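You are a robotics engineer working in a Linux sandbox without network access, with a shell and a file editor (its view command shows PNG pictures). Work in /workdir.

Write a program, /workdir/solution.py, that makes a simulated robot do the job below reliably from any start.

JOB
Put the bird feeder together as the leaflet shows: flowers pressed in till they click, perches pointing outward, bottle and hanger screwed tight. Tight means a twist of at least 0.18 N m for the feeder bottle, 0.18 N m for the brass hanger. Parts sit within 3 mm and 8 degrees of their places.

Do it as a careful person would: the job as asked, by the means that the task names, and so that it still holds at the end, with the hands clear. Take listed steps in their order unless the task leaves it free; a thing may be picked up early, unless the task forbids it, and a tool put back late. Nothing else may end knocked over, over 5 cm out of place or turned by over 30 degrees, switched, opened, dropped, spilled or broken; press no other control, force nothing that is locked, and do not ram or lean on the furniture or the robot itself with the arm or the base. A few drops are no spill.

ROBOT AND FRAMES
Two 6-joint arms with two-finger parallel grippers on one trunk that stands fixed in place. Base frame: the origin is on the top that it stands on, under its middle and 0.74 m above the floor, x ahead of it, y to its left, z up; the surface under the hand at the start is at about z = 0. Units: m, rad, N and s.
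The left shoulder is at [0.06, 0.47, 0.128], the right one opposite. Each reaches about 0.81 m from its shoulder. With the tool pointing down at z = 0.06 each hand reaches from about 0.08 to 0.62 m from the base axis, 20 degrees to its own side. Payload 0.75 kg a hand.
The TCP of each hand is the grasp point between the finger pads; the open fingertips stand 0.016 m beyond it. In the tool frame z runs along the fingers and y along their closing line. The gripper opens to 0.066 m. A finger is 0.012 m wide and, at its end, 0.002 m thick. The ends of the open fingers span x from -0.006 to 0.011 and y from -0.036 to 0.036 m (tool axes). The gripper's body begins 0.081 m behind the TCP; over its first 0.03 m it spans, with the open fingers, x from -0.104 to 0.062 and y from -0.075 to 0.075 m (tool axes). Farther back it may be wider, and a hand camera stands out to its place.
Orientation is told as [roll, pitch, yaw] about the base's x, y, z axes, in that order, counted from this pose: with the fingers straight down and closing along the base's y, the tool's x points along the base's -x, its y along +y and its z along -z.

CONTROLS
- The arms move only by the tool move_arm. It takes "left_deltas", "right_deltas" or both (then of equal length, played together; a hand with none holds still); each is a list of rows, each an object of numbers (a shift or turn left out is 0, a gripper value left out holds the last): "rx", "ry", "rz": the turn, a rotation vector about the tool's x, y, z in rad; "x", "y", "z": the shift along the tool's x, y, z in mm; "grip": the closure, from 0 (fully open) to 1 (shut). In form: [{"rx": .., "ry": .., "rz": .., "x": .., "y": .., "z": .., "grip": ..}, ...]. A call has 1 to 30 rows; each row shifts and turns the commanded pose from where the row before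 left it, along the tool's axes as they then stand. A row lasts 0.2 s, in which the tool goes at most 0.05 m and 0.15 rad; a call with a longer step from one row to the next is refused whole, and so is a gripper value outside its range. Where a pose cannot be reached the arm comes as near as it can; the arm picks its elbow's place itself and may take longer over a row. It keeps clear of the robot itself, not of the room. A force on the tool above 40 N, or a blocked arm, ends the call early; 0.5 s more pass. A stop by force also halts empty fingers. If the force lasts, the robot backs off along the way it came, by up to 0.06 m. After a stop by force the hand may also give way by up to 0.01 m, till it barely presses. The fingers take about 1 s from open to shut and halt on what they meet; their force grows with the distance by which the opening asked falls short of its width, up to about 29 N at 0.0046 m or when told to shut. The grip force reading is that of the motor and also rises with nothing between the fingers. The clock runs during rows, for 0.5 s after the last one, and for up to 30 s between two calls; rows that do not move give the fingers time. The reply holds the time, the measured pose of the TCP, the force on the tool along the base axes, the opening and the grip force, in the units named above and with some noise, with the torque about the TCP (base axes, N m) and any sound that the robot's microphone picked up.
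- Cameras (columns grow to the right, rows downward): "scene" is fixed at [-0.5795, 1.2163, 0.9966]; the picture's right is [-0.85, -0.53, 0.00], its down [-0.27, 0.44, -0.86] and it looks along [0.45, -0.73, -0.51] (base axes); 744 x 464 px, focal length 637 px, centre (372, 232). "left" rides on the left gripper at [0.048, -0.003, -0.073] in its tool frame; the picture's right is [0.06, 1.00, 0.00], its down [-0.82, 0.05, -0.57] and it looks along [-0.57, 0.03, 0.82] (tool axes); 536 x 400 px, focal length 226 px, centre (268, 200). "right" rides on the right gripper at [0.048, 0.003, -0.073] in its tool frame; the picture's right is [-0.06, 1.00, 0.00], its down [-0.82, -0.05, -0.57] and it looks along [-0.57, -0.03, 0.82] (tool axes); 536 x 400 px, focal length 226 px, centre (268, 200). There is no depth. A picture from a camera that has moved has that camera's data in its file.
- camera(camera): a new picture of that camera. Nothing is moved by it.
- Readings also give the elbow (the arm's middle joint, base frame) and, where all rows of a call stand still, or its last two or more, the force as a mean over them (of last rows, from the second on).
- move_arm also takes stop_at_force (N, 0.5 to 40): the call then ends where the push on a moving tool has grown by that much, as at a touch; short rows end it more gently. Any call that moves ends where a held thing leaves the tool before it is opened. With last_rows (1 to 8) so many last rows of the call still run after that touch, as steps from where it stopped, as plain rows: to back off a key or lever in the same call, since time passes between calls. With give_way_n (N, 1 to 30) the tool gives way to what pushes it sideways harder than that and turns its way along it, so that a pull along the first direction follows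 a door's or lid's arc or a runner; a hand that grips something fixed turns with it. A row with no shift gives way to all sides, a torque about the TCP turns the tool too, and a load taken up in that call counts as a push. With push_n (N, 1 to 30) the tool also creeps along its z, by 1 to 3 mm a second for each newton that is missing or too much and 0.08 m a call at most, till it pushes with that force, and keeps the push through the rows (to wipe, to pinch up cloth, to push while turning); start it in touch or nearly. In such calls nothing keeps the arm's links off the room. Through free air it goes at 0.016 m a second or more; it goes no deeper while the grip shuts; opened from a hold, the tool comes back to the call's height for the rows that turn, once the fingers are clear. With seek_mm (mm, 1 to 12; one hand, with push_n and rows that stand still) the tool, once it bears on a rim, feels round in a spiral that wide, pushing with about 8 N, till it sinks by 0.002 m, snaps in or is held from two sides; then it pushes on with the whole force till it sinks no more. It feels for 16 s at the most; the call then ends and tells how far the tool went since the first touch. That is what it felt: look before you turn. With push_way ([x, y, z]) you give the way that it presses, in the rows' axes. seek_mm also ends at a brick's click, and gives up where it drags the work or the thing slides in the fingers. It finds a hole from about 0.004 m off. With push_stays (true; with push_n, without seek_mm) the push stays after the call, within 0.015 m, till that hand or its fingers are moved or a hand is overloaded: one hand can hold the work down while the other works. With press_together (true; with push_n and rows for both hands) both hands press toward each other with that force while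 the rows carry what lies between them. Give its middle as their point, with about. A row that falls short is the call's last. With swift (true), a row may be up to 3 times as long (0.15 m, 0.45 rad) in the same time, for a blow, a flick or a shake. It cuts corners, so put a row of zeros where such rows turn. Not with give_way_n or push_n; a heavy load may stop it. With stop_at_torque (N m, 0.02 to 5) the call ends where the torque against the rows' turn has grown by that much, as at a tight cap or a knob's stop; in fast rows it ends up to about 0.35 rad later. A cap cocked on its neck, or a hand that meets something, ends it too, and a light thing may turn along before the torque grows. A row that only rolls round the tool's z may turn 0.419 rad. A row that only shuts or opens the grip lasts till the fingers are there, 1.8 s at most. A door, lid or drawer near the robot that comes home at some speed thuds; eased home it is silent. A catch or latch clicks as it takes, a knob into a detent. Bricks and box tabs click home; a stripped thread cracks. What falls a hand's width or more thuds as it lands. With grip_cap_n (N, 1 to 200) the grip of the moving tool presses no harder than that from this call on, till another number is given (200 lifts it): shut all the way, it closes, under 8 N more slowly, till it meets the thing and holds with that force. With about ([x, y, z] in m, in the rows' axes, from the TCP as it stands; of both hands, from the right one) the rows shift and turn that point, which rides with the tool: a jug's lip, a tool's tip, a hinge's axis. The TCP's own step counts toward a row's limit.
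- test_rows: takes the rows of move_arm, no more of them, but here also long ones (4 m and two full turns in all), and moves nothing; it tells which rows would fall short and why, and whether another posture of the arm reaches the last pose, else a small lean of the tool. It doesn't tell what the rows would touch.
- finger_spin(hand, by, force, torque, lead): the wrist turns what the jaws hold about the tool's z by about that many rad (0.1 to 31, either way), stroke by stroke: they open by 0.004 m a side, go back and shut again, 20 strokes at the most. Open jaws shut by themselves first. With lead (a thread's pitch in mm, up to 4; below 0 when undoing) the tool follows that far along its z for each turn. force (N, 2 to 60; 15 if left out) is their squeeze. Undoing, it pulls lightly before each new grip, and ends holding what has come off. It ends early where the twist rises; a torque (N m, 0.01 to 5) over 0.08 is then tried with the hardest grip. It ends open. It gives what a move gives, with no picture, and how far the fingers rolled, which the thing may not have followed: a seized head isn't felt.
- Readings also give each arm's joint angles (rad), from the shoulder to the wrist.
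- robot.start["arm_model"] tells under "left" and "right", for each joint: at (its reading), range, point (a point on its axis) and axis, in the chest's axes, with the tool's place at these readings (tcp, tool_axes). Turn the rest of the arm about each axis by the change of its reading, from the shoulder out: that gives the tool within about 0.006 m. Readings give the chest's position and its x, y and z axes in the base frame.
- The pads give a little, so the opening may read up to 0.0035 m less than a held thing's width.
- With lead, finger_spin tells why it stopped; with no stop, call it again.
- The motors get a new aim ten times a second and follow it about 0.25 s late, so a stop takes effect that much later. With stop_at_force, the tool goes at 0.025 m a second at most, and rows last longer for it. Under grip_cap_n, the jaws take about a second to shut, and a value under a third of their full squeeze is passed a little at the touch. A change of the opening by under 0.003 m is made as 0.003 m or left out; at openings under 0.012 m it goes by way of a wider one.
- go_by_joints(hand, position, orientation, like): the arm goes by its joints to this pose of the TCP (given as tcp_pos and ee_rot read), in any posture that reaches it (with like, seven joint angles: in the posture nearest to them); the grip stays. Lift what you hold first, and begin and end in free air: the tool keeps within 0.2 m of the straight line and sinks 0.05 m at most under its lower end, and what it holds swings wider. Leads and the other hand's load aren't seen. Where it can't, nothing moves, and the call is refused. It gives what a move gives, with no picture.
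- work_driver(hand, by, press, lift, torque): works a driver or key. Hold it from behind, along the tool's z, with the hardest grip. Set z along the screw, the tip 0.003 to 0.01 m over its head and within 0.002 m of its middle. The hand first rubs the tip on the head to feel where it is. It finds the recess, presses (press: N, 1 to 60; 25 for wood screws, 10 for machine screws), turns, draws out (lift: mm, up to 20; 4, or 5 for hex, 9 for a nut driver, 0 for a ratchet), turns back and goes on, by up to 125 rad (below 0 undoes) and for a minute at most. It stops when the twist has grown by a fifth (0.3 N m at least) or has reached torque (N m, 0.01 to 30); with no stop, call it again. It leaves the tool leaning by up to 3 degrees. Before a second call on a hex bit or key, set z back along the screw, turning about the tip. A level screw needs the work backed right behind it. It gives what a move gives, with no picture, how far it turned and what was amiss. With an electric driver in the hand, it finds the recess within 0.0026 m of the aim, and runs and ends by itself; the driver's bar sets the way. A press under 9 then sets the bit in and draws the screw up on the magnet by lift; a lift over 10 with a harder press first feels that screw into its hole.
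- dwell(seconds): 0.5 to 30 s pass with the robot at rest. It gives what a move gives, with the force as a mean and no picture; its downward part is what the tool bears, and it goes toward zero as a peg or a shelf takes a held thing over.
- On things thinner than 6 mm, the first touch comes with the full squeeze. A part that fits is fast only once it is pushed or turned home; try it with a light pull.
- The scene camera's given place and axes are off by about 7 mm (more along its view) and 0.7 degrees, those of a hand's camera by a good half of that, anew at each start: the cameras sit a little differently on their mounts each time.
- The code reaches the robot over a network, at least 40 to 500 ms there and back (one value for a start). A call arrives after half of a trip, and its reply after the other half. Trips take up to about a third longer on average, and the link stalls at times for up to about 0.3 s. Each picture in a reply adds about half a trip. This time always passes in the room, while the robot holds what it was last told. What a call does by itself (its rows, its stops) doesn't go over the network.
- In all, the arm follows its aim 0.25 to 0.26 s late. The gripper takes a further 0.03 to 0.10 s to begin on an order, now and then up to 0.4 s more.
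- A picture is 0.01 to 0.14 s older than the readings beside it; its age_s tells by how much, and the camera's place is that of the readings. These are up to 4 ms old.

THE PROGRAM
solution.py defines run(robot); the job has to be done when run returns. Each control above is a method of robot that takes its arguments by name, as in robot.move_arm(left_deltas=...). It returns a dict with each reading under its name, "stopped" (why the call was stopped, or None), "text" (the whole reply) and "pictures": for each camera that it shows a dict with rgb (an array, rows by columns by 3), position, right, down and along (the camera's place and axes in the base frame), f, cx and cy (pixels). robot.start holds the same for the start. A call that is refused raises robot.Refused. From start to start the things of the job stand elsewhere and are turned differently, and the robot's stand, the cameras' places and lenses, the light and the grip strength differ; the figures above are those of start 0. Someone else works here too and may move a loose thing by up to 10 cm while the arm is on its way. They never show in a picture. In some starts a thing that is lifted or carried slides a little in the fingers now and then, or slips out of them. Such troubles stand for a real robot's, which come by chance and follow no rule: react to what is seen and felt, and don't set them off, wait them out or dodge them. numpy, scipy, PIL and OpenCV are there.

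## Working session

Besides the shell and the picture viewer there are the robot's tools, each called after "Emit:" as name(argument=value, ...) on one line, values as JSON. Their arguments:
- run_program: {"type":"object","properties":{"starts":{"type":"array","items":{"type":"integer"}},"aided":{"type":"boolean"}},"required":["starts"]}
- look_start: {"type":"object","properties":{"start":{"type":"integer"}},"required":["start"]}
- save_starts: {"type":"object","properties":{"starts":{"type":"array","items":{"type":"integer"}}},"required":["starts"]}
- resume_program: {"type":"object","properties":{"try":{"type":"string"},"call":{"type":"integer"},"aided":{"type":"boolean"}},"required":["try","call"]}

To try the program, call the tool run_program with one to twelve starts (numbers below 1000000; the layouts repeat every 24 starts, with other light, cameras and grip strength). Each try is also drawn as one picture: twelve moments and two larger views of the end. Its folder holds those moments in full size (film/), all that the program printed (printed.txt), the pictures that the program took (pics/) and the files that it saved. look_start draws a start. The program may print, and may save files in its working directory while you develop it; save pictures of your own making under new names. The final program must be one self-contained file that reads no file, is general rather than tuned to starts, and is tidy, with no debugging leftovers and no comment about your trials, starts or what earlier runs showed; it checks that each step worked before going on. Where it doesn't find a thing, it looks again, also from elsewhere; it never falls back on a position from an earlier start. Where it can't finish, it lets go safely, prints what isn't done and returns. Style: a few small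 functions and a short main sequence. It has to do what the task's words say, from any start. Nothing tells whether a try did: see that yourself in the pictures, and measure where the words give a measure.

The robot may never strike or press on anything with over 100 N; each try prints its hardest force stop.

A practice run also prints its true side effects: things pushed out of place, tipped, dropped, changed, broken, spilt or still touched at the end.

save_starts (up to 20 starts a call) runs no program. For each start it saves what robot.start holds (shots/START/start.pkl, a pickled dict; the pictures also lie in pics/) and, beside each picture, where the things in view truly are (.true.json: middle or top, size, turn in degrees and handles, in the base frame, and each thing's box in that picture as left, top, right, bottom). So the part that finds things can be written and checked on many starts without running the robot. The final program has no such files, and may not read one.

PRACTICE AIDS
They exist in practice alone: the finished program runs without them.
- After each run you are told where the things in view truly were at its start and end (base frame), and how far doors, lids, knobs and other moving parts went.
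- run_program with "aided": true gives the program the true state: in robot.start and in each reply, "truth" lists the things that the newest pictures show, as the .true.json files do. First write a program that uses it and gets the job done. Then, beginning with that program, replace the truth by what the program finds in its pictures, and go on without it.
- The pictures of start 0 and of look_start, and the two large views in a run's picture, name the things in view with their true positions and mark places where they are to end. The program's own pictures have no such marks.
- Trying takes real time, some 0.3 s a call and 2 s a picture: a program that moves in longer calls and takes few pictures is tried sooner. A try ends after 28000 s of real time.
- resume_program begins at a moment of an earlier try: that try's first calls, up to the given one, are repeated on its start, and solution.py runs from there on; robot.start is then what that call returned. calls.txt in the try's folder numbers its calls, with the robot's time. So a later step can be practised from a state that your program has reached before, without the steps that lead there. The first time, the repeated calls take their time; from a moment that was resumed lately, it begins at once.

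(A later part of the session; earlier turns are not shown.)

```bash
cd /workdir && cat src/e_world.py src/f_look.py
```

```text
# ---------------------------------------------------------------- what is on the table

ON_TABLE = (4 * MM, 4 * MM, 1.5 * MM, 2 * DEG, 2 * DEG, 8 * DEG)
STANDING = (6 * MM, 6 * MM, 1 * MM, 0.5 * DEG, 0.5 * DEG, 8 * DEG)
ANYWHERE = (10 * MM, 10 * MM, 10 * MM, 5 * DEG, 5 * DEG, 8 * DEG)
SITE_RADIUS = 0.125                     # the room that the finished feeder needs
ROBOT = ([lathe((55, 0), (55, 45)), lathe((30, 0), (30, 600))]
         + copies(pose([(0.06, 0.47, 0), (0.06, -0.47, 0)]), lathe((108, 0), (108, 22)),
                  lathe((70, 0), (70, 170)), box((-210, 0), (-75, 75), (0, 75))))
WRIST = [box((-22, 22), (-77, 77), (-108, -60)), box((-38, 63), (-22, 22), (-110, -72)),
         apply(pose((-0.097, 0, -0.089), 25 * DEG * Y), box((0, 60), (-27, 27), (-33, 0))),
         lathe((42, -240), (42, -100), n=8)]


@functools.lru_cache(None)
def hand_points(opening_mm):
    """Points on the hand's surface in the tool's axes; the first 16 are the blades' corners."""
    (blade, root), (blade2, root2) = (finger(side, opening_mm * MM) for side in (1, -1))
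    tips = skin([blade, blade2], 4 * MM)
    return np.vstack([blade, blade2, tips[tips[:, 2] > 0],
                      skin([blade, blade2, root, root2], 13 * MM), skin(WRIST, 22 * MM)])


class Relief:
    """The height of everything on the table, on a millimetre grid, widened by a margin."""
    CORNER = np.array([-0.25, -0.85])

    def __init__(self, pieces, margin_mm):
        heights = np.zeros((1700, 1200), np.float32)
        for piece in sorted(pieces, key=lambda piece: piece[:, 2].max()):
            cells = np.round((piece[:, :2] - self.CORNER) / MM).astype(np.int32)
            cv2.fillConvexPoly(heights, cv2.convexHull(cells), float(piece[:, 2].max()))
        size = (2 * margin_mm + 1,) * 2
        self.heights = cv2.dilate(heights, cv2.getStructuringElement(cv2.MORPH_ELLIPSE, size))

    def cells(self, points):
        cells = ((points[..., :2] - self.CORNER) / MM + 0.5).astype(int)
        return cells[..., 1].clip(0, 1699), cells[..., 0].clip(0, 1199)

    def under(self, points):
        return self.heights[self.cells(points)]

    def room(self, points):
        """Level distances of points from the nearest thing."""
        free = (self.heights == 0).astype(np.uint8)
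        return cv2.distanceTransform(free, cv2.DIST_L2, 5)[self.cells(points)] * MM

    def clearance(self, points):
        return (points[..., 2] - self.under(points)).min(-1)

    def arm_clearance(self, arm, q, points):
        """How far the forearm and some points that ride with the tool stay above things.

        The farther a point is from the fingertips, the more headroom it is given.
        """
        elbow, wrist, tool = (arm.base @ T for T in chain(q))
        forearm = np.linspace(elbow[..., :3, 3], wrist[..., :3, 3], 9, axis=-2)[..., 3:, :]
        forearm = np.concatenate([forearm + 0.03 * (side - Z) for side in (X, -X, Y, -Y)], -2)
        riding = apply(tool, points) - np.outer(0.06 * np.maximum(0.01 - points[:, 2], 0), Z)
        return np.minimum(self.clearance(riding), self.clearance(forearm))


class Part:
    """A part's pose, with the support of the edges that gave it (0: a mere guess)."""

    def __init__(self, kind, T, support=0):
        self.kind, self.T, self.support = kind, T, support
        self.votes = 0      # how much the colours in all pictures speak for it

    @property
    def place(self):
        return apply(self.T, self.kind.centre)

    @property
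    def body(self):
        return self.kind.pieces, self.T


def colour_within(picture, kind, T):
    """How well each pixel where a part should show has the part's colour."""
    return picture.colour(kind.colour)[picture.silhouette(kind.pieces, T) > picture.hidden]


def merit(fit, kind):
    """How strongly colour and edges speak for a fit; 0 if they do not."""
    colour = colour_within(fit.picture, kind, fit.T)
    if fit.quality < 0.42 or not len(colour) or colour.mean() < 1 - 0.7 * fit.quality:
        return 0
    return max((colour - 0.4).sum() * fit.quality, 0)


def slide_onto(picture, kind, T, votes):
    """Shift a pose level with the table to where its silhouette collects the most votes."""
    mask = picture.silhouette(kind.pieces, T)
    x, y, w, h = cv2.boundingRect(mask)
    if min(w, h) < 3:
        return 0, T
    slack = int(0.5 * max(w, h))
    window = cv2.getRectSubPix(votes, (w + 2 * slack, h + 2 * slack),
                               (x + (w - 1) / 2, y + (h - 1) / 2))
    scores = cv2.matchTemplate(window, mask[y:y + h, x:x + w].astype(np.float32), cv2.TM_CCORR)
    _, score, _, best = cv2.minMaxLoc(scores)
    centre = apply(T, kind.centre)
    pixel = picture.project(centre)[0] + best - slack
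    return score, pose(picture.on_level(pixel, centre[2]) - centre) @ T


def recognise(picture, kind, place, floors=(0,), spread=ON_TABLE, likely=None):
    """The best fit of a part that lies near a place; a likely pose is given a head start."""
    votes = (2 * picture.colour(kind.colour) - 1) * (picture.hidden == 0)
    guesses = []
    for floor in floors:
        for rest in kind.rests:
            poses = raised(kind.grounded(kind.headings(rest, 48 if kind is DISH else 24), place), floor)
            slid = [slide_onto(picture, kind, T, votes) for T in poses]
            guesses += sorted(slid, key=lambda guess: -guess[0])[:2]
    guesses = [T for score, T in sorted(guesses, key=lambda guess: -guess[0])[:5] if score > 0]
    if likely is not None and norm(apply(likely, kind.centre) - place) < kind.radius:
        guesses.append(likely)
    fits = []
    for T in guesses:
        size = kind.radius * picture.f / picture.project(kind.centre, T)[1]
        fit = Fit(picture, kind, T, spread, max(size / 4, 5))
        fit.merit = merit(fit, kind) * (1.12 if T is likely else 1)
        fits += [fit] if fit.merit else []
    return max(fits, key=lambda fit: fit.merit, default=None)


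def blobs(picture, kind):
    """Places on the table where a patch of a part's colour and rough size shows."""
    mask = ((picture.colour(kind.colour) > 0.5) > picture.hidden).astype(np.uint8)
    mask = cv2.morphologyEx(mask, cv2.MORPH_CLOSE, np.ones((3, 3)))
    n, labels, stats, middles = cv2.connectedComponentsWithStats(mask)
    for label in range(1, n):
        place = picture.on_level(middles[label], 0.015)
        scale = picture.project(place)[1] / picture.f / kind.radius
        if (0.2 < stats[label, cv2.CC_STAT_AREA] * scale ** 2 < 9
                and 0 < place[0] < 0.75 and abs(place[1]) < 0.68):
            brightness = np.median(picture.colour("brightness")[labels == label])
            if kind.brightness[0] < brightness < kind.brightness[1]:
                yield place


def find_holders(pictures):
    """The wooden boards, from a map of the table pieced together from pictures."""
    x, y = np.meshgrid(np.arange(0, 0.65, 0.003), np.arange(-0.65, 0.65, 0.003))
    points = np.dstack([x, y, np.full(x.shape, 0.017)])
    votes = np.zeros(x.shape)
    for picture in pictures:
        pixels = picture.project(points)[0]
        votes += (sample(picture.colour("wood"), pixels) - 0.4) * (sample(picture.hidden, pixels) == 0)
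    wood = cv2.morphologyEx((votes > 0).astype(np.uint8), cv2.MORPH_CLOSE, np.ones((5, 5)))
    n, labels = cv2.connectedComponents(cv2.morphologyEx(wood, cv2.MORPH_OPEN, np.ones((11, 11))))
    for label in range(1, n):
        frame = cv2.minAreaRect(points[labels == label][:, :2].astype(np.float32))
        if 0.07 < min(frame[1]) and max(frame[1]) < 0.25:
            yield np.array([(x, y, z) for x, y in cv2.boxPoints(frame) for z in (0, 0.018)])


def find_leaflet(pictures):
    """The leaflet, which leans back from its lower edge, as a row of boxes."""
    x, y, yaw = np.mgrid[0.35:0.8:0.01, -0.4:0.4:0.02, -0.5:0.51:0.07].reshape(3, -1)
    poses = pose(np.c_[x, y, 0 * x], np.outer(yaw, Z))
    across = np.linspace(-0.2, 0.2, 7)
    sheet = [(0.45 * up, side, 0.89 * up) for up in (0.008, 0.025, 0.06) for side in across]
    beside = [(-gap, side, 0) for gap in (0.008, 0.025) for side in across]
    beside += [(0.45 * up, side, 0.89 * up) for up in (0.008, 0.025, 0.06) for side in (-0.225, 0.225)]
    signs = np.r_[np.ones(len(sheet)), -np.ones(len(beside))]
    votes = np.zeros(len(poses))
    for picture in pictures:
        paper = (picture.colour("white") - picture.colour("table") + 1) * (picture.hidden == 0)
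        paper = paper + picture.hidden - 1
        votes += sample(paper, picture.project(np.array(sheet + beside), poses)[0]) @ signs
    steps = [box((x - 15, 215), (-225, 225), (0, min(2 * x + 30, 280))) for x in range(0, 140, 15)]
    return copies([poses[votes.argmax()]], *steps)


class World:
    """The two arms and all that is known of the table."""

    def __init__(self, robot):
        self.robot = robot
        self.arms = [Arm(robot, "left"), Arm(robot, "right")]
        self.arms[0].other, self.arms[1].other = self.arms[::-1]
        self.holders, self.leaflet = [], []
        self.dish = None
        self.site = None    # where the feeder is to be built
        self.loose = []     # parts on the table or in a hand
        self.fitted = []    # (kind, pose on the dish) of the parts that are in their places
        self.setbacks = 0   # in the present step; each one makes the hands look from elsewhere

    def feeder(self):
        """The parts that are on the dish."""
        return [Part(kind, self.dish.T @ T) for kind, T in self.fitted]

    def relief(self, margin_mm, *leave_out):
        parts = list(self.loose)
        if self.dish and self.dish not in leave_out:
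            parts += [self.dish] + self.feeder()
        pieces = ROBOT + self.holders + self.leaflet
        for part in parts:
            if part not in leave_out:
                pieces += copies([part.T], *part.kind.pieces)
        return Relief(pieces, margin_mm)

    def lacks(self, kind):
        """How many parts of a kind the feeder still lacks."""
        return kind.count - [fitted for fitted, _ in self.fitted].count(kind)

    def see_dish(self, picture):
        """Fit the dish and what is on it where it is thought to be, or else wherever it shows."""
        def refined(T):
            level = pose(T[:3, 3] * (1, 1, 0), np.arctan2(T[1, 0], T[0, 0]) * Z)
            reach = 24 if picture.eye[2, 3] < 0.16 else 12
            return Fit(picture, DISH, level, STANDING, reach, riders=self.fitted)

        picture = picture.without([part.body for part in self.loose])
        fits = [refined(self.dish.T)] if self.dish else []
        if not fits or fits[0].quality < 0.5:
            rough = [recognise(picture, DISH, place, spread=ANYWHERE) for place in blobs(picture, DISH)]
            fits += [refined(fit.T @ quarter) if self.dish else fit
                     for fit in rough if fit for quarter in turned(Z, around(4))]
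        fits = [fit for fit in fits if fit.quality >= 0.45 and fit.support > 60]
        return max(fits, key=lambda fit: fit.support, default=None)

    def track(self, picture, part):
        """Check a loose part against a picture: True if seen, False if gone, None if unclear."""
        kind = part.kind
        pixels, depth = picture.project(kind.skin, part.T)
        if depth.min() < 0.02 or picture.shows(pixels).mean() < 0.45:
            return None
        fit = Fit(picture, kind, part.T, ON_TABLE, max(0.007 * picture.f / depth.mean(), 5))
        if merit(fit, kind):
            if fit.support > 0.7 * part.support:
                part.T, part.support = fit.T, fit.support
            return True
        return False if colour_within(picture, kind, part.T).mean() < 0.45 else None

    def search(self, picture, kind, likely):
        """Fits of the parts of a kind that show in a picture and are not known yet."""
        known = self.loose + self.feeder() + ([self.dish] if kind is BOTTLE else [])
        picture = picture.without([part.body for part in known] + [(ROBOT + self.leaflet, UPRIGHT)])
        relief = Relief(self.holders + copies([self.dish.T], DISH.pieces[0]), 5)
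        for place in blobs(picture, kind):
            floors = {0, float(relief.under(place))}
            for _ in range(kind.count):
                fit = recognise(picture, kind, place, floors, likely=likely)
                if not fit or fit.support < 15:
                    break
                yield fit
                picture = picture.without([(kind.pieces, fit.T)])

    def update(self, pictures, sought=None):
        """Bring the loose parts up to date with some pictures; gives the newly found ones."""
        held = [arm.held.part for arm in self.arms if arm.held]
        for picture in pictures:
            self.loose = [part for part in self.loose
                          if part in held or self.track(picture, part) is not False]
        known = list(self.loose)
        for kind in filter(self.lacks, LOOSE):
            # From above, a perch looks the same upside down, so its known pose is preferred.
            likely = sought.T if sought and sought.kind is kind is PERCH else None
            fits = [fit for picture in pictures for fit in self.search(picture, kind, likely)]
            found = [Part(kind, fit.T, fit.support) for fit in sorted(fits, key=lambda fit: -fit.merit)]
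            parts = [part for part in self.loose if part.kind is kind]
            for picture, part in itertools.product(pictures, parts + found):
                colour = colour_within(picture, kind, part.T)
                part.votes += (colour - 0.4).sum() / (len(colour) + 200)
            for new in found:
                rivals = [part for part in parts + found if norm(part.place - new.place) < kind.radius]
                if not any(part in parts or 0.65 * part.votes > abs(new.votes) for part in rivals):
                    parts.append(new)
            parts.sort(key=lambda part: (part not in held, -part.votes))
            self.loose = [part for part in self.loose if part.kind is not kind]
            self.loose += parts[:self.lacks(kind)]
        return [part for part in self.loose if part not in known]

    def renew(self, picture, part):
        """Forget a loose part and find it afresh in a picture; None if it does not show."""
        self.loose = [other for other in self.loose if other is not part]
        found = [new for new in self.update([picture], part) if new.kind is part.kind]
        return min(found, key=lambda new: norm(new.place - part.place), default=None)


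# ---------------------------------------------------------------- moving about and looking

SWEEP_SHIFTS = (0, 0.04, -0.04, 0.02)


def riding_points(arm):
    """Points on the hand and on what it holds, in the tool's axes."""
    points = hand_points(round(arm.opening / MM))
    if arm.held:
        points = np.vstack([points, apply(arm.held.T, arm.held.part.kind.skin)])
    return points


def route(arm, relief, goal):
    """Joint path to a pose: up, across as low as is clear, and down."""
    start, points, routes = arm.tool, riding_points(arm), []
    for level in min(start[2, 3], goal[2, 3]) + np.arange(0, 0.4, 0.02):
        legs = []
        for T in (start, goal):
            rise = max(level - T[2, 3], 0)
            lifts = np.linspace(0, rise, int(rise / 0.025 + 1.99))
            legs.append(arm.inverse(pose(np.outer(lifts, Z)) @ T)[0].clip(LOWEST - 0.1, HIGHEST + 0.08))
        n = int(np.abs(legs[1][-1] - legs[0][-1]).max() / 0.03) + 2
        across = np.linspace(legs[0][-1], legs[1][-1], n)
        clearance = relief.arm_clearance(arm, across, points).min()
        pace = 3 if arm.held else 4
        routes.append((min(clearance, 0.02), -level,
                       np.vstack([legs[0][1:], across[pace:-1:pace], legs[1][::-1]])))
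        if clearance > 0.02:
            break
    return max(routes, key=lambda route: route[:2])[2]


def travel(world, arm, goal):
    """Take a hand to a pose in free air; an idle other hand in its way goes home first."""
    other = arm.other
    if not (other.held or other.bracing) and other.miss(other.home) > 0.05:
        go(world, other, other.home)
    go(world, arm, goal)


def go(world, arm, goal):
    relief = world.relief(10, arm.held and arm.held.part)
    for _ in range(3):
        if not arm.aim_known:
            arm.jump(arm.inverse(raised(arm.tool, 0.01))[0])
        arm.trim *= 0.5
        if arm.follow(route(arm, relief, goal)):
            return
        arm.glide(raised(arm.tool, 0.03))
    raise Setback(f"the {arm.name} arm is blocked on its way")


def viewpoints(world, arm, point, distance, headroom):
    """Free tool poses from which a point shows ahead of the fingers, with their joint angles."""
    leans = pose(turn=[(0, 0, 0)] + [(lean * np.cos(a), lean * np.sin(a), 0)
                                     for lean in (15 * DEG, 30 * DEG, 45 * DEG) for a in around(8)])
    turns = (leans[:, None] @ turned(Z, around(16)) @ DOWN).reshape(-1, 4, 4)
    sight = np.array([-np.sin(16 * DEG), 0, np.cos(16 * DEG)])
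    poses = pose(point) @ turns @ pose(-arm.mount[:3, 3] - distance * sight)
    q, room = arm.inverse(poses)
    slant = np.arccos(np.clip(-turns[:, 2, :3] @ sight, -1, 1))
    free = (room > 0.1) & (slant < 45 * DEG) & (np.abs(q[:, 3]) < 1.3)
    free[free] = world.relief(20).arm_clearance(arm, q[free], hand_points(66)) > headroom
    return poses[free], q[free], slant[free]


def look_at(world, point, distance, nth=0, arms=None):
    """A picture of a point, from the best place or from the nth of some other good ones."""
    choices = []
    for farther in (0, 0.05, 0.12):
        for arm in arms or [arm for arm in world.arms if not arm.held]:
            for T, q, slant in zip(*viewpoints(world, arm, point, distance + farther, 0.03)):
                choices.append((3 * slant + 0.15 * np.abs(q - arm.q).sum() + 20 * farther, arm, T))
    if not choices:
        raise Setback("there is no place to look from")
    choices.sort(key=lambda choice: choice[0])
    _, arm, T = choices[(11 * nth + 7 * world.setbacks) % len(choices)]
    arm.grip(WIDEST)
    travel(world, arm, T)
    return arm.picture()


def sweep(world, shift=0.0):
    """Pictures of the whole table from above."""
    pictures = []
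    for arm in world.arms:
        arm.grip(WIDEST)
        side = np.sign(arm.base[1, 3]) * (0.25 + shift)
        for x, pitch in ((0.06, 0), (0.19, 0), (0.32, 0), (0.4, 8), (0.42, 24)):
            travel(world, arm, pose((x + shift, side, 0.31), -pitch * DEG * Y) @ DOWN)
            pictures.append(arm.picture())
    return pictures


def calibrate(world, pictures):
    """Find joint offsets and camera mounts that make pictures agree on the dish; gives those."""
    def assume(x):
        for arm, values in zip(world.arms, x[:24].reshape(2, 12)):
            arm.offset, arm.mount = values[:6], arm.given_mount @ pose(values[6:9], values[9:])
        world.dish.T = pose(x[24:27], x[27] * Z)

    def errors(x, sightings):
        assume(x)
        rows = []
        for arm, reading, seen, weights in sightings:
            miss = inv(arm.forward(reading + arm.offset) @ arm.mount @ seen) @ world.dish.T
            row = weights @ np.r_[miss[:3, 3], rotvec(miss)]
            rows.append(row / (1 + row @ row / 25) ** 0.25)
        return np.concatenate(rows + [x / usual])

    usual = np.r_[([0.012, 0.008, 0.008, 0.05, 0.015, 0.07] + [0.003] * 3 + [0.005] * 3) * 2,
                  10, 10, 0.0005, 100]
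    blur = np.diag([0.15 * MM] * 3 + [0.0015] * 3) ** 2
    x = np.r_[np.zeros(24), world.dish.T[:3, 3], np.arctan2(*world.dish.T[1::-1, 0])]
    for reach in (24, 12, 8):
        sightings = []
        for picture in pictures:
            fit = Fit(picture, DISH, world.dish.T, ANYWHERE, reach, world.dish.T)
            if fit.quality > 0.45 and fit.support > 80:
                doubt = 0.3 * inv(fit.information + np.eye(6)) + blur
                sightings.append((picture.arm, picture.reading, picture.view @ fit.T,
                                  np.linalg.cholesky(inv(doubt)).T))
        x = least_squares(errors, x, args=(sightings,), x_scale=0.01, max_nfev=15).x
        assume(x)
        for picture in pictures:
            picture.place()
    fits = [Fit(picture, DISH, world.dish.T, ANYWHERE, 8, world.dish.T) for picture in pictures]
    return [fit.picture for fit in fits
            if fit.quality > 0.45 and norm((fit.T - world.dish.T)[:3, 3]) < 4 * MM]


def dish_views(world, arm, n):
    """Pictures of the dish from postures that differ as much as they can."""
    poses, q, _ = map(np.concatenate, zip(*[
        viewpoints(world, arm, world.dish.place, distance, 0.08) for distance in (0.2, 0.25, 0.3)]))
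    chosen = [np.argmin(norm(q - np.median(q, axis=0), axis=1))]
    while len(chosen) < n:
        chosen.append(norm((q[:, None] - q[chosen]) * (2, 1, 1, 1, 1.5, 0.5), axis=2).min(1).argmax())
    for i in sorted(chosen, key=lambda i: q[i, 5]):
        travel(world, arm, poses[i])
        yield arm.picture()


def survey(world):
    """Find the dish, calibrate both arms on it, and find all else."""
    for arm in world.arms:
        arm.jump(arm.inverse(arm.home)[0])
    for shift in SWEEP_SHIFTS:
        world.dish, pictures = None, sweep(world, shift)
        fits = list(filter(None, [world.see_dish(picture) for picture in pictures]))
        if not fits:
            continue
        world.dish = Part(DISH, max(fits, key=lambda fit: fit.support).T)
        world.leaflet = find_leaflet(pictures)
        calibrate(world, pictures)
        views = [view for arm in world.arms for view in dish_views(world, arm, 7)]
        if len(set(views) - set(calibrate(world, pictures + views))) <= 2:
            world.leaflet = find_leaflet(pictures + views)
            world.holders = list(find_holders(pictures + views))
            world.update(pictures + views)
            return
    raise Trouble("the dish was not found standing still")


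def find_dish(world):
    """Look for the dish where it was last seen, then from farther off, then everywhere."""
    def pictures():
        for nth, distance in enumerate((0.22, 0.3, 0.3)):
            yield look_at(world, world.dish.place, distance, nth)
        yield from sweep(world)

    for picture in pictures():
        if fit := world.see_dish(picture):
            world.dish.T = fit.T
            return picture
    raise Setback("the dish is not to be seen")


def inspect(world, part):
    """Find a loose part anew from close by; None if it is no longer near its place."""
    for nth, farther in enumerate((0, 0.12, 0)):
        place = part.place
        picture = look_at(world, place, 0.13 + 1.5 * part.kind.radius + farther, nth)
        part = world.renew(picture, part) or part
        if part in world.loose and not farther and norm(part.place - place) < 0.04:
            break
    return part if part in world.loose else None


def find(world, kind):
    """The loose part of a kind that is easiest to pick up, just seen from close by."""
    for shift in SWEEP_SHIFTS:
        for _ in range(kind.count + 1):
            parts = [part for part in world.loose if part.kind is kind]
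            if parts:
                part = min(parts, key=lambda part: (
                    norm(part.place - world.dish.place) > SITE_RADIUS,
                    min(effort(world, part, part.T[None]).min(), 9)))
                if part := inspect(world, part):
                    return part
        find_dish(world)
        world.update(sweep(world, shift))
    raise Trouble(f"no {kind.name} is to be found")
```

```bash
cd /workdir && cat src/g_plan.py src/h_handle.py
```

```text
# ---------------------------------------------------------------- planning

BACKED_OFF = pose(-0.04 * Z)            # the hand comes and leaves along its fingers
SIGHT = np.array([-0.47, 0, 0.88])      # from the camera to the fingertips, in the tool's axes
REGRASP = 3.0                           # the cost of putting a part down on its way


def effort(world, part, poses):
    """How awkward it is to hold a part at some poses, by [pose, spin, arm, grasp]."""
    choices = part.kind.grasps
    tools = (poses[:, None] @ part.kind.spins)[:, :, None] @ np.array([g.T for g in choices])
    i, s, k = np.nonzero((tilt(tools) > 118 * DEG) & (np.abs(tools[..., 2, 1]) < 0.45))
    costs, tools = np.full(tools.shape[:2] + (2, len(choices)), np.inf), tools[i, s, k]
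    openings = np.array([round(grasp.opening / MM) for grasp in choices])[k]
    basic = (np.array([grasp.cost for grasp in choices])[k] + (np.pi - tilt(tools)) ** 2
             + np.arccos(np.clip(-tools[:, 2, :3] @ SIGHT, -1, 1)) ** 2 + 6 * tools[:, 2, 1] ** 2)
    tight, loose = world.relief(2, part), world.relief(7, part)
    for (j, arm), opening in itertools.product(enumerate(world.arms), set(openings)):
        for n in np.array_split(np.flatnonzero(openings == opening), len(tools) // 400 + 1):
            q, room = arm.inverse(np.array([tools[n], tools[n] @ BACKED_OFF, raised(tools[n], 0.03)]))
            within = room.min(0) > 0.04
            n, q, room = n[within], q[:2, within], room.min(0)[within]
            if len(n):
                hits, cramped = (relief.arm_clearance(arm, q, hand_points(opening)).min(0) < -1.5 * MM
                                 for relief in (tight, loose))
                cost = basic[n] + ramp(room, 0.35, 0) + 1.5 * cramped + 0.2 * q[0, :, 3] ** 2
                costs[i[n], s[n], j, k[n]] = np.where(hits, np.inf, cost)
    return costs


def table_grid(step):
    x, y = np.mgrid[0.1:0.5:step, -0.5:0.51:step].reshape(2, -1)
    return np.c_[x, y, 0 * x]


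def reaches(world, places):
    """Level distances of places from the two shoulders."""
    return np.array([norm((places - arm.base[:3, 3])[..., :2], axis=-1) for arm in world.arms])


def put_downs(world, part, stands):
    """Poses on free spots all over the table."""
    kind, grid, poses = part.kind, table_grid(0.015), []
    grid = grid[reaches(world, grid).min(0) < 0.52]
    room = np.minimum(world.relief(0, part).room(grid), norm(grid - world.site, axis=1) - SITE_RADIUS)
    for stand in stands:
        footing = norm(((kind.corners - kind.centre) @ stand[:3, :3].T)[:, :2], axis=1).max()
        spots = grid[room >= min(footing + 0.025, np.sort(room)[-60])]
        chosen = [spots[norm(spots - part.place, axis=1).argmin()]]
        while len(chosen) < 24:
            chosen.append(spots[norm(spots[:, None] - chosen, axis=2).min(1).argmax()])
        poses += [kind.grounded(kind.headings(stand, 12), spot) for spot in chosen]
    return np.concatenate(poses)


def plan(world, part, goals, fitting):
    """The next move that brings a part toward one of some goal poses.

    Gives the arm, the grasp, the pose to bring it to and the number of that goal, or None
    where the part first has to be put down and gripped anew.
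    """
    def carrying(poses):
        return 1.5 * norm(poses[:, :3, 3] - part.place, axis=1)[:, None, None, None]

    kind = part.kind
    takes = effort(world, part, part.T[None])[0]
    take = takes.min(0)
    unfit = [0 if grasp.fits or not fitting else np.inf for grasp in kind.grasps]
    poses, costs = goals, 2 * effort(world, part, goals) + unfit + carrying(goals)
    if take.min() < np.inf and (take + costs).min() > take.min() + costs.min() + REGRASP:
        stops = put_downs(world, part, kind.stands)
        there = effort(world, part, stops) + carrying(stops)
        onward = costs.min((0, 1))
        for _ in range(2):
            through = there + REGRASP + (there + onward).min((1, 2, 3), keepdims=True)
            onward = np.minimum(onward, through.min((0, 1)))
        poses, costs = np.concatenate([goals, stops]), np.concatenate([costs, through])
    if (take + costs).min() == np.inf:
        raise Blocked(f"there is no way to move the {kind.name}")
    i, s, j, k = np.unravel_index((take + costs).argmin(), costs.shape)
    part.T = part.T @ kind.spins[takes[:, j, k].argmin()]
    return world.arms[j], kind.grasps[k], poses[i] @ kind.spins[s], i if i < len(goals) else None


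def choose_site(world):
    """A place where both arms can work on the feeder, and the parts that lie in the way."""
    sites = table_grid(0.01)
    sites = sites[sites[:, 0] > 0.195]
    far = reaches(world, sites)
    room = Relief(ROBOT + world.holders + world.leaflet, 0).room(sites)
    cost = (100 * np.maximum(far.min(0) - 0.49, 0) + 30 * np.maximum(far.max(0) - 0.515, 0)
            + 300 * np.maximum(0.105 - room, 0) + 10 * np.maximum(0.23 - sites[:, 0], 0))
    overlaps = np.array([norm((sites[:, None] - apply(part.T, part.kind.skin))[..., :2], axis=-1)
                         .min(1) < SITE_RADIUS for part in world.loose]).reshape(-1, len(sites))
    best = np.argmin(cost + overlaps.sum(0))
    return sites[best], [part for part, overlap in zip(world.loose, overlaps[:, best]) if overlap]


# ---------------------------------------------------------------- picking and placing

SLID = (0.7 * MM, 1.5 * MM, 3 * MM, 0.5 * DEG, 0.5 * DEG, 3 * DEG)
SWUNG = (3 * MM, 1.5 * MM, 3 * MM, 2 * DEG, 10 * DEG, 3 * DEG)


class Held:
    """A part in a hand, with its pose in the tool's axes and the opening at which it is held."""

    def __init__(self, part, T, width):
        self.part, self.T, self.width = part, T, width
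        self.origin = part.T


def pick(world, arm, part, grasp):
    """Grip a part on the table, after a last look at it."""
    arm.grip(grasp.opening)
    travel(world, arm, part.T @ grasp.T @ BACKED_OFF)
    planned, picture = part.place, arm.picture()
    fit = Fit(picture, part.kind, part.T, ON_TABLE, 18)
    if not merit(fit, part.kind) or norm(apply(fit.T, part.kind.centre) - planned) > 0.012:
        world.renew(picture, part)
        raise Setback(f"the {part.kind.name} is not where it was")
    part.T = fit.T
    goal = part.T @ grasp.T
    arm.glide(goal @ pose(-0.016 * Z), 0.008)
    arm.settle(goal @ pose(-0.016 * Z), 1.5 * MM, 2 * MM, 3)
    arm.glide(goal, 0.005)
    arm.settle(goal, 2 * MM, 1.2 * MM, 2)
    in_hand = inv(arm.tool) @ part.T
    in_hand[1, 3] -= (in_hand @ grasp.T)[1, 3]
    arm.grip(0, part.kind.squeeze)
    say('pick', part.kind.name, arm.name, 'miss', (inv(goal) @ arm.tool)[:3, 3] * 1000, 'q', round(fit.quality, 2), 'open', arm.opening, arm.reply[arm.name + '_grasp_force'])
    if not -0.006 < arm.opening - grasp.width < 0.003:
        release(arm, grasp.opening)
        raise Setback(f"the {part.kind.name} was not gripped as meant")
    arm.held = Held(part, in_hand, arm.opening)
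    arm.glide(raised(arm.tool, 0.015), 0.005)


def release(arm, opening=None):
    """Open the fingers and draw them back."""
    arm.held = None
    arm.grip(opening or min(arm.opening + 2 * GAP, WIDEST))
    arm.glide(arm.tool @ BACKED_OFF)


def see_held(arm):
    """A picture, from which the held part's pose in the fingers is renewed."""
    held, picture = arm.held, arm.picture()
    kind = held.part.kind
    slid, swung = (Fit(picture, kind, picture.tool @ held.T, spread, 18, picture.tool @ pose(PAD))
                   for spread in (SLID, SWUNG))
    fit = swung if swung.support > 1.13 * slid.support else slid
    change = inv(pose(PAD)) @ inv(picture.tool) @ fit.T @ inv(held.T) @ pose(PAD)
    say('held', kind.name, change[:3, 3] * 1000, rotvec(change) / DEG, 'q', round(fit.quality, 2), round(slid.support), round(swung.support), 'open', arm.opening)
    if fit.quality > 0.3:
        held.T = inv(picture.tool) @ fit.T
    held.part.T = picture.tool @ held.T
    return picture


def put_down(world, arm, T):
    """Stand the held part on the table at a pose."""
    part = arm.held.part
    travel(world, arm, raised(T, 0.02) @ inv(arm.held.T))
    see_held(arm)
    arm.glide(raised(T, 0.008) @ inv(arm.held.T), 0.006)
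    arm.glide(raised(T, -0.002) @ inv(arm.held.T), 0.003)
    say('put', (inv(T) @ arm.tool @ arm.held.T)[:3, 3] * 1000, arm.reply[arm.name + '_ft_force'])
    part.T = T
    release(arm)


def watch_dish(world, picture):
    """Renew the dish's pose from a picture that must show it."""
    fit = world.see_dish(picture)
    if not fit:
        raise Setback("the dish is not where it was")
    say('dish', (inv(world.dish.T) @ fit.T)[:3, 3] * 1000, rotvec(inv(world.dish.T) @ fit.T) / DEG, round(fit.quality, 2), round(fit.support))
    world.dish.T = fit.T


def line_up(world, arm, seat, height, aside=0.0):
    """Hold the part at a height over its seat, after a look from a little higher and aside."""
    def goal():
        return world.dish.T @ raised(seat, height) @ inv(arm.held.T)

    for _ in range(3):
        toward_camera = goal()[:3, 0] * (1, 1, 0)
        travel(world, arm, pose(0.006 * Z - aside * toward_camera / norm(toward_camera)) @ goal())
        watch_dish(world, see_held(arm))
        if arm.miss(goal()) < 0.015 + aside:
            arm.glide(goal(), 0.004 + aside / 8)
            arm.settle(goal(), 0.7 * MM)
            say('lined', (inv(goal() @ arm.held.T) @ arm.tool @ arm.held.T)[:3, 3] * 1000)
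            return
    raise Setback(f"the {arm.held.part.kind.name} could not be lined up")
```

```bash
cd /workdir && cat src/i_fit.py src/j_job.py; cat dev/wrap.py mk.sh
```

```text
# ---------------------------------------------------------------- putting parts on the dish

STROKE = 2.8            # the wrist rolls between plus and minus this angle
TIGHT = 0.32            # the twist to reach: 0.18 N m, the wrist's own friction and a margin
SEATED = (1.5 * MM, 1.5 * MM, 4 * MM, 2 * DEG, 2 * DEG, 4 * DEG)


def lower(world, arm, seat, height):
    arm.glide(world.dish.T @ raised(seat, height) @ inv(arm.held.T), 0.002)
    say('lower', height, (inv(world.dish.T @ seat) @ arm.tool @ arm.held.T)[:3, 3] * 1000, arm.reply[arm.name + '_ft_force'])


def height_over(world, arm, seat):
    """How far the held part is above its seat, as a picture shows it."""
    if fit := world.see_dish(see_held(arm)):
        world.dish.T = fit.T
    m = inv(world.dish.T @ seat) @ arm.held.part.T
    say('over', m[:3, 3] * 1000, rotvec(m) / DEG, fit and round(fit.quality, 2))
    return (inv(world.dish.T @ seat) @ arm.held.part.T)[2, 3]


def press_in(world, arm, seat):
    """Press the held flower into its port till it clicks."""
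    for _ in range(4):
        line_up(world, arm, seat, 0.014)
        arm.heard = ""
        lower(world, arm, seat, 0.004)
        arm.push(25, seek_mm=4)
        if not arm.heard and height_over(world, arm, seat) < 0.007:
            arm.push(30, rows=8)
        if "snap" in arm.heard or height_over(world, arm, seat) < 0.003:
            return
        arm.glide(raised(arm.tool, 0.012))
    raise Setback("the flower does not click in")


def set_in(world, arm, seat, rim, force, aside=0.0):
    """Set the held part into or over its mate, whose rim it meets at a height above its seat."""
    for _ in range(4):
        line_up(world, arm, seat, rim + 0.005, aside)
        lower(world, arm, seat, rim - 0.006)
        arm.push(force, rows=int(rim / 0.003) + 4)
        height = height_over(world, arm, seat)
        if height > 0.005:
            arm.push(force, seek_mm=4)
            height = height_over(world, arm, seat)
        if height < 0.005:
            return
        arm.glide(raised(arm.tool, 0.012))
    raise Setback(f"the {arm.held.part.kind.name} does not go down to its seat")


def over_axis(world, arm, height):
    """The upright tool pose at a height on the feeder's axis, with the wrist rolled as it is."""
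    q = arm.inverse(world.dish.T @ pose(height * Z) @ DOWN)[0]
    return arm.forward(np.r_[q[:5], arm.q[5]])


def stroke(world, arm):
    """Turn the gripped part forward, bearing down on it lightly; False if it resists."""
    height = (inv(world.dish.T) @ arm.tool)[2, 3]
    arm.glide(over_axis(world, arm, height - 0.003), rest=False)
    free = arm.roll(STROKE, stop_at_torque=0.12)
    st(arm, 'stroke')
    return free and arm.twist < 0.16


def start_thread(world, arm, seat, squeeze, aside):
    """Set the held part on its thread and give it a first turn."""
    for _ in range(3):
        line_up(world, arm, seat, 0.015, aside)
        arm.grip(0, squeeze)
        lower(world, arm, seat, 0.005)
        arm.roll(-STROKE)
        before = height_over(world, arm, seat)
        if stroke(world, arm) and height_over(world, arm, seat) < max(before - 0.001, 0.008):
            return
        arm.roll(-STROKE)
        arm.grip(0)
        arm.glide(raised(arm.tool, 0.012))
    raise Setback(f"the thread of the {arm.held.part.kind.name} does not take")


def regrip(world, arm, height, opening, squeeze):
    """Let go of the part on the feeder's axis, roll back and grip it again at a height."""
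    arm.grip(opening)
    if arm.other.reply[arm.other.name + "_ft_force"][2] < 6:
        hold_down(world, arm.other)
    if fit := world.see_dish(arm.picture()):
        say('dish', (inv(world.dish.T) @ fit.T)[:3, 3] * 1000, rotvec(inv(world.dish.T) @ fit.T) / DEG, round(fit.quality, 2), round(fit.support))
        world.dish.T = fit.T
    goal = over_axis(world, arm, height)
    if not arm.aim_known:
        arm.jump(arm.inverse(goal)[0])
    arm.glide(goal)
    arm.settle(goal, tries=3)
    say('regrip miss', (inv(goal) @ arm.tool)[:3, 3] * 1000)
    arm.roll(-STROKE)
    arm.grip(0, squeeze)
    st(arm, 'regripped')


def tighten(arm):
    """Turn on by small steps with the hardest grip; True once the twist shows the part tight."""
    arm.grip(0)
    for step in range(8):
        say('twist', round(arm.twist, 3), round(arm.reading[5], 3))
        if arm.twist > TIGHT:
            return True
        arm.roll(arm.aim[5] + (TIGHT + 0.06 - arm.twist) * (0.07 + 0.02 * step))
    return False


def screw_on(world, arm, seat, squeeze, aside=0.0):
    """Screw the held part down to its seat, stroke by stroke, and tighten it."""
    start_thread(world, arm, seat, squeeze, aside)
    part, arm.held = arm.held.part, None
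    grasp = part.kind.grasps[0]
    for turns in range(1, 9):
        still_to_go = max(0.010 - 0.0035 * turns, 0.001)
        part.T = world.dish.T @ raised(seat, still_to_go)
        regrip(world, arm, (seat @ grasp.T)[2, 3] + still_to_go, grasp.opening, squeeze)
        if abs(arm.opening - grasp.width) > 0.005:
            continue
        if not stroke(world, arm) and tighten(arm):
            return
    release(arm)
    raise Trouble(f"the {part.kind.name} does not get tight")


def hold_down(world, arm):
    outward = (arm.tool - world.dish.T)[:3, 3] * (1, 1, 0)
    arm.push(13, 0.45 * outward / norm(outward) - Z, push_stays=True)


def brace(world, arm):
    """Hold the dish down with the spread fingertips of a hand."""
    for _ in range(3):
        spots = world.dish.T @ turned(Z, around(4)) @ pose((0.053, 0, 0.025))
        own_side = 4 * spots[:, 1, 0] * np.sign(arm.base[1, 3])
        costs = effort(world, Part(BRACE, None), spots)[:, 0, world.arms.index(arm)] - own_side[:, None]
        costs[own_side < 1] = np.inf
        if costs.min() == np.inf:
            raise Setback("the dish cannot be held down where it stands")
        i, k = np.unravel_index(costs.argmin(), costs.shape)
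        spot = inv(world.dish.T) @ spots[i] @ BRACE.grasps[k].T
        arm.grip(BRACE.grasps[k].opening)
        travel(world, arm, raised(world.dish.T @ spot, 0.035))
        watch_dish(world, arm.picture())
        if arm.miss(raised(world.dish.T @ spot, 0.035)) < 0.012:
            arm.bracing = True
            arm.glide(world.dish.T @ spot, 0.006)
            hold_down(world, arm)
            say('brace', i, k, costs[i, k], (inv(spots[i]) @ arm.tool @ inv(BRACE.grasps[k].T))[:3, 3] * 1000, arm.reply[arm.name + '_ft_force'])
            return
    raise Setback("the dish does not stay in its place")


def unbrace(world):
    """If a hand holds the dish down, send the other one home and then lift it."""
    for arm in world.arms:
        if arm.bracing:
            go(world, arm.other, arm.other.home)
            arm.jump(arm.inverse(raised(arm.tool, 0.03))[0])
            arm.bracing = False


def park(world, arm):
    """Take a held part to the arm's own side, low over the table."""
    T = arm.tool
    T[:2, 3] = 0.28, 0.3 * np.sign(arm.base[1, 3])
    clearance = world.relief(10, arm.held.part).clearance(apply(T, riding_points(arm)))
    if abs(arm.tool[1, 3] - T[1, 3]) > 0.08:
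        travel(world, arm, raised(T, 0.025 - clearance))
    see_held(arm)


def in_place(world, picture, kind, seat):
    """Whether a picture shows a fitted part on its seat; None if it does not tell."""
    dish = world.see_dish(picture)
    if not dish:
        return None
    world.dish.T, T = dish.T, dish.T @ seat
    fit = Fit(picture, kind, T, SEATED, 8, T)
    colour = colour_within(picture, kind, T)
    say('in place', kind.name, (inv(T) @ fit.T)[:3, 3] * 1000, rotvec(inv(T) @ fit.T) / DEG, round(fit.quality, 2), round(fit.support), 'colour', len(colour) and colour.mean().round(2), 'dish', round(dish.quality, 2))
    if fit.quality > 0.35:
        return bool(norm((fit.T - T)[:3, 3]) < 4 * MM)
    return False if len(colour) and colour.mean() < 0.25 else None


def confirm(world, arm, part, seat):
    """Count a released part as fitted, unless pictures from several sides speak against it."""
    world.loose.remove(part)
    world.fitted.append((part.kind, seat))
    verdicts = [in_place(world, arm.picture(), part.kind, seat)]
    unbrace(world)
    for nth in range(3):
        if not any(verdicts):
            picture = look_at(world, apply(world.dish.T @ seat, part.kind.centre), 0.2, nth)
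            verdicts.append(in_place(world, picture, part.kind, seat))
    if not any(verdicts) and verdicts.count(False) >= 2:
        world.fitted.pop()
        world.loose.append(Part(part.kind, world.dish.T @ seat))
        raise Setback(f"the {part.kind.name} did not stay in its place")


# ---------------------------------------------------------------- the job

SEATS = {       # in the leaflet's order
    FLOWER: raised(PORTS, 26.2 * MM),
    PERCH: raised(SOCKETS, 11.6 * MM),
    SEAL: pose([25 * MM * Z]),
    BOTTLE: pose([32.5 * MM * Z]),
    MOAT: pose([158.8 * MM * Z]),
    HANGER: pose(180 * MM * Z, np.outer(around(12), Z)),
}
FASTEN = {
    FLOWER: press_in,
    PERCH: functools.partial(set_in, rim=0.013, force=10),
    SEAL: functools.partial(set_in, rim=0.019, force=3),
    BOTTLE: functools.partial(screw_on, squeeze=11),
    MOAT: functools.partial(set_in, rim=0.031, force=5, aside=0.042),
    HANGER: functools.partial(screw_on, squeeze=20, aside=0.03),
}


def move(world, part, goals):
    """Move a part on the table toward one of some poses."""
    arm, grasp, T, _ = plan(world, part, goals, False)
    say('move', part.kind.name, part.place * 1000, arm.name, '->', T[:3, 3] * 1000)
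    pick(world, arm, part, grasp)
    put_down(world, arm, T)


def put_aside(world, part):
    if part := inspect(world, part):
        move(world, part, put_downs(world, part, [part.T]))


def position_dish(world):
    """Bring the dish to where both arms can work on it, clearing that place first."""
    for _ in range(10):
        world.site, in_the_way = choose_site(world)
        say('site', world.site * 1000, [p.kind.name for p in in_the_way])
        if in_the_way:
            put_aside(world, in_the_way[0])
            continue
        world.update([find_dish(world)])
        if norm((world.dish.place - world.site)[:2]) < 0.01:
            return
        move(world, world.dish, pose(world.site) @ turned(Z, around(12)))
    raise Setback("the dish could not be brought within reach")


def fetch(world, kind):
    """Take a part of a kind in a grip that serves to fit it; gives the arm and the seat."""
    taken = [T[:3, 3] for fitted, T in world.fitted if fitted is kind]
    seats = np.array([T for T in SEATS[kind] if all(norm(T[:3, 3] - place) > 0.01 for place in taken)])
    for _ in range(6):
        part = find(world, kind)
        arm, grasp, T, final = plan(world, part, world.dish.T @ seats, True)
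        say('plan', kind.name, part.place * 1000, round(tilt(part.T) / DEG), arm.name, 'tilts', round(180 - tilt(part.T @ grasp.T) / DEG), round(180 - tilt(T @ grasp.T) / DEG), final, T[:3, 3] * 1000)
        pick(world, arm, part, grasp)
        if final is not None:
            return arm, inv(world.dish.T) @ T
        put_down(world, arm, T)
    raise Setback(f"the {kind.name} could not be got into the right grip")


def mount(world, kind):
    """Add one part of a kind to the feeder."""
    place = world.dish.place
    astray = norm((place - world.site)[:2]) > 0.025 or reaches(world, place).min() > 0.502
    if astray and world.lacks(BOTTLE):
        position_dish(world)
    arm, seat = fetch(world, kind)
    part = arm.held.part
    if kind in (BOTTLE, MOAT, HANGER):
        park(world, arm)
        brace(world, arm.other)
    FASTEN[kind](world, arm, seat)
    release(arm)
    confirm(world, arm, part, seat)


def free_hands(world):
    """Leave the dish alone, and put what is held back where it was taken from."""
    unbrace(world)
    for arm in world.arms:
        if arm.held:
            put_down(world, arm, arm.held.origin)


def recover(world):
    """Free the hands, and find the dish and any part that has got lost."""
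    free_hands(world)
    picture = find_dish(world)
    world.loose = [part for part in world.loose if part.support]
    world.update([picture])
    if len(world.loose) < sum(map(world.lacks, LOOSE)):
        world.update(sweep(world))


def persist(world, step, *args):
    """Do a step, with some more tries after setbacks."""
    for world.setbacks in range(7):
        try:
            if world.setbacks:
                recover(world)
            return step(world, *args)
        except Setback as setback:
            print("Setback:", setback)
            say('SETBACK', setback)
    raise Trouble("there were too many setbacks")


def withdraw(world):
    """Let go safely and take both hands clear."""
    for _ in range(3):
        try:
            free_hands(world)
            for arm in sorted(world.arms, key=lambda arm: arm.miss(arm.home), reverse=True):
                go(world, arm, arm.home)
            return
        except (Trouble, world.robot.Refused) as trouble:
            print("While withdrawing:", trouble)


def run(robot):
    world = World(robot)
    try:
        survey(world)
        persist(world, position_dish)
        for kind in SEATS:
            while world.lacks(kind):
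                checkpoint(kind.name + str(kind.count - world.lacks(kind)), world)
                persist(world, mount, kind)
        print("The feeder is put together.")
    except (Trouble, robot.Refused) as trouble:
        lacking = [f"{world.lacks(kind)} x {kind.name}" for kind in SEATS if world.lacks(kind)]
        print(f"Stopped, as {trouble}. Not fitted: {', '.join(lacking)}.")
        say('TROUBLE', trouble)
    withdraw(world)


# ================= development wrapper =================
import pickle as _pk, time as _time, traceback as _tb
np.set_printoptions(precision=2, suppress=True, linewidth=250)
_OUT = open('out.txt', 'w'); _LOG = []
def say(*a): print('#%d' % (len(_LOG) + _BASE[0]), *a, file=_OUT, flush=True)
class _Rec:
    def __init__(s, r): s._r = r; s.start = r.start; s.Refused = r.Refused; s.t = r.start['t']
    def __getattr__(s, n):
        f = getattr(s._r, n)
        def g(**k):
            try: d = f(**k)
            except s.Refused as e:
                _LOG.append((n, k, 'refused: %s' % e)); say('REFUSED', n, e); raise
            _LOG.append((n, k, d)); s.t = d.get('t', s.t)
            for l in d.get('text', '').split('\n'):
                if n != 'camera' and not l.startswith(('t:', 'left_', 'right_', 'chest', 'left joints', 'right joints', 'stops so far', 'stopped')): say('   TEXT', n, l)
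            if d.get('stopped'): say('STOP', n, d['stopped'])
            return d
        return g
def _dump(robot):
    def pack(d):
        if not isinstance(d, dict) or not d.get('pictures'): return d
        return {**d, 'pictures': {k: {**p, 'rgb': cv2.imencode('.png', np.ascontiguousarray(p['rgb']))[1]} for k, p in d['pictures'].items()}}
    _pk.dump((pack(robot.start), [(n, k, pack(d)) for n, k, d in _LOG]), open('rec.pkl', 'wb')); _pk.dump((_BASE[0], _FITS), open('fits.pkl', 'wb'))
class _Pick(_pk.Pickler):
    def persistent_id(s, o):
        if isinstance(o, _Rec): return ('robot',)
        if isinstance(o, Kind): return ('g', o.name.upper())
        if isinstance(o, type) and globals().get(o.__name__) is o: return ('g', o.__name__)
def checkpoint(name, *state):
    _Pick(open('ck_%s.pkl' % name, 'wb')).dump((len(_LOG) + _BASE[0], state)); say('CHECKPOINT', name, len(_LOG) + _BASE[0])
_BASE = [0]
def restore(robot, path):
    u = _pk.Unpickler(open('/workdir/runs/' + path, 'rb')); u.persistent_load = lambda p: robot if p[0] == 'robot' else globals()[p[1]]
    _BASE[0], state = u.load(); return state
_FITS = []
_pi, _fi = Picture.__init__, Fit.__init__
def _pinit(s, *a): _pi(s, *a); s.number = len(_LOG) + _BASE[0]
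def _finit(s, picture, kind, *a, **k):
    _fi(s, picture, kind, *a, **k)
    if s.quality > .3: _FITS.append((picture.number, kind.name, np.float32(picture.view @ s.T), s.quality, s.support))
Picture.__init__, Fit.__init__ = _pinit, _finit
_run = globals().get('run')
def run(robot):
    r = _Rec(robot); t0 = _time.process_time()
    try: globals().get('probe', _run)(r)
    except Exception: say(_tb.format_exc()); print(_tb.format_exc()[-600:])
    finally:
        _dump(robot); print('calls', len(_LOG), 'pics', sum(c[0] == 'camera' for c in _LOG), 't', r.t, 'cpu', round(_time.process_time() - t0), 'MB', __import__('resource').getrusage(0).ru_maxrss // 1000)
def side_view(w, arm, point, dist=0.10, lean=58):
    from scipy.spatial import cKDTree
    o = w.arms[arm is w.arms[0]]; e, wr, t = (o.base @ T for T in chain(o.q))
    tree = cKDTree(np.vstack([apply(t, hand_points(66)), np.linspace(e[:3,3], wr[:3,3], 20)])); d = point - arm.base[:3, 3]; c = []; rel = w.relief(10)
    for off in np.arange(-1.2, 1.21, .15):
        for dd in (dist, dist + .03, dist + .06):
            T = pose(point, (np.arctan2(d[1], d[0]) + off) * Z) @ turned(Y, -lean * DEG) @ DOWN @ pose(-dd * Z); far = T @ pose(-.1 * Z)
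            gap = min(tree.query(apply(U, hand_points(66)))[0].min() for U in (T, far))
            if min(arm.inverse(T)[1], arm.inverse(far)[1]) > .05 and gap > .03 and rel.arm_clearance(arm, arm.inverse(T)[0], hand_points(66)) > .01: c.append((dd - min(gap, .06) * .5, T, far))
    _, T, far = min(c, key=lambda x: x[0]); arm.grip(WIDEST); go(w, arm, far); arm.glide(T); return arm.picture()
def st(arm, tag):
    say(tag, arm.tool[:3, 3] * 1000, 'q5', round(arm.reading[5], 3), 'F', arm.reply[arm.name + '_ft_force'], 'twist', round(arm.twist, 3), 'open', arm.opening, arm.reply[arm.name + '_grasp_force'], 'brace', arm.reply[arm.other.name + '_ft_force'])
#!/bin/bash
# mk.sh [probe...]: solution.py = sources + development wrapper
cd /workdir; cat src/*.py dev/wrap.py "$@" > solution.py; python -m py_compile solution.py
```

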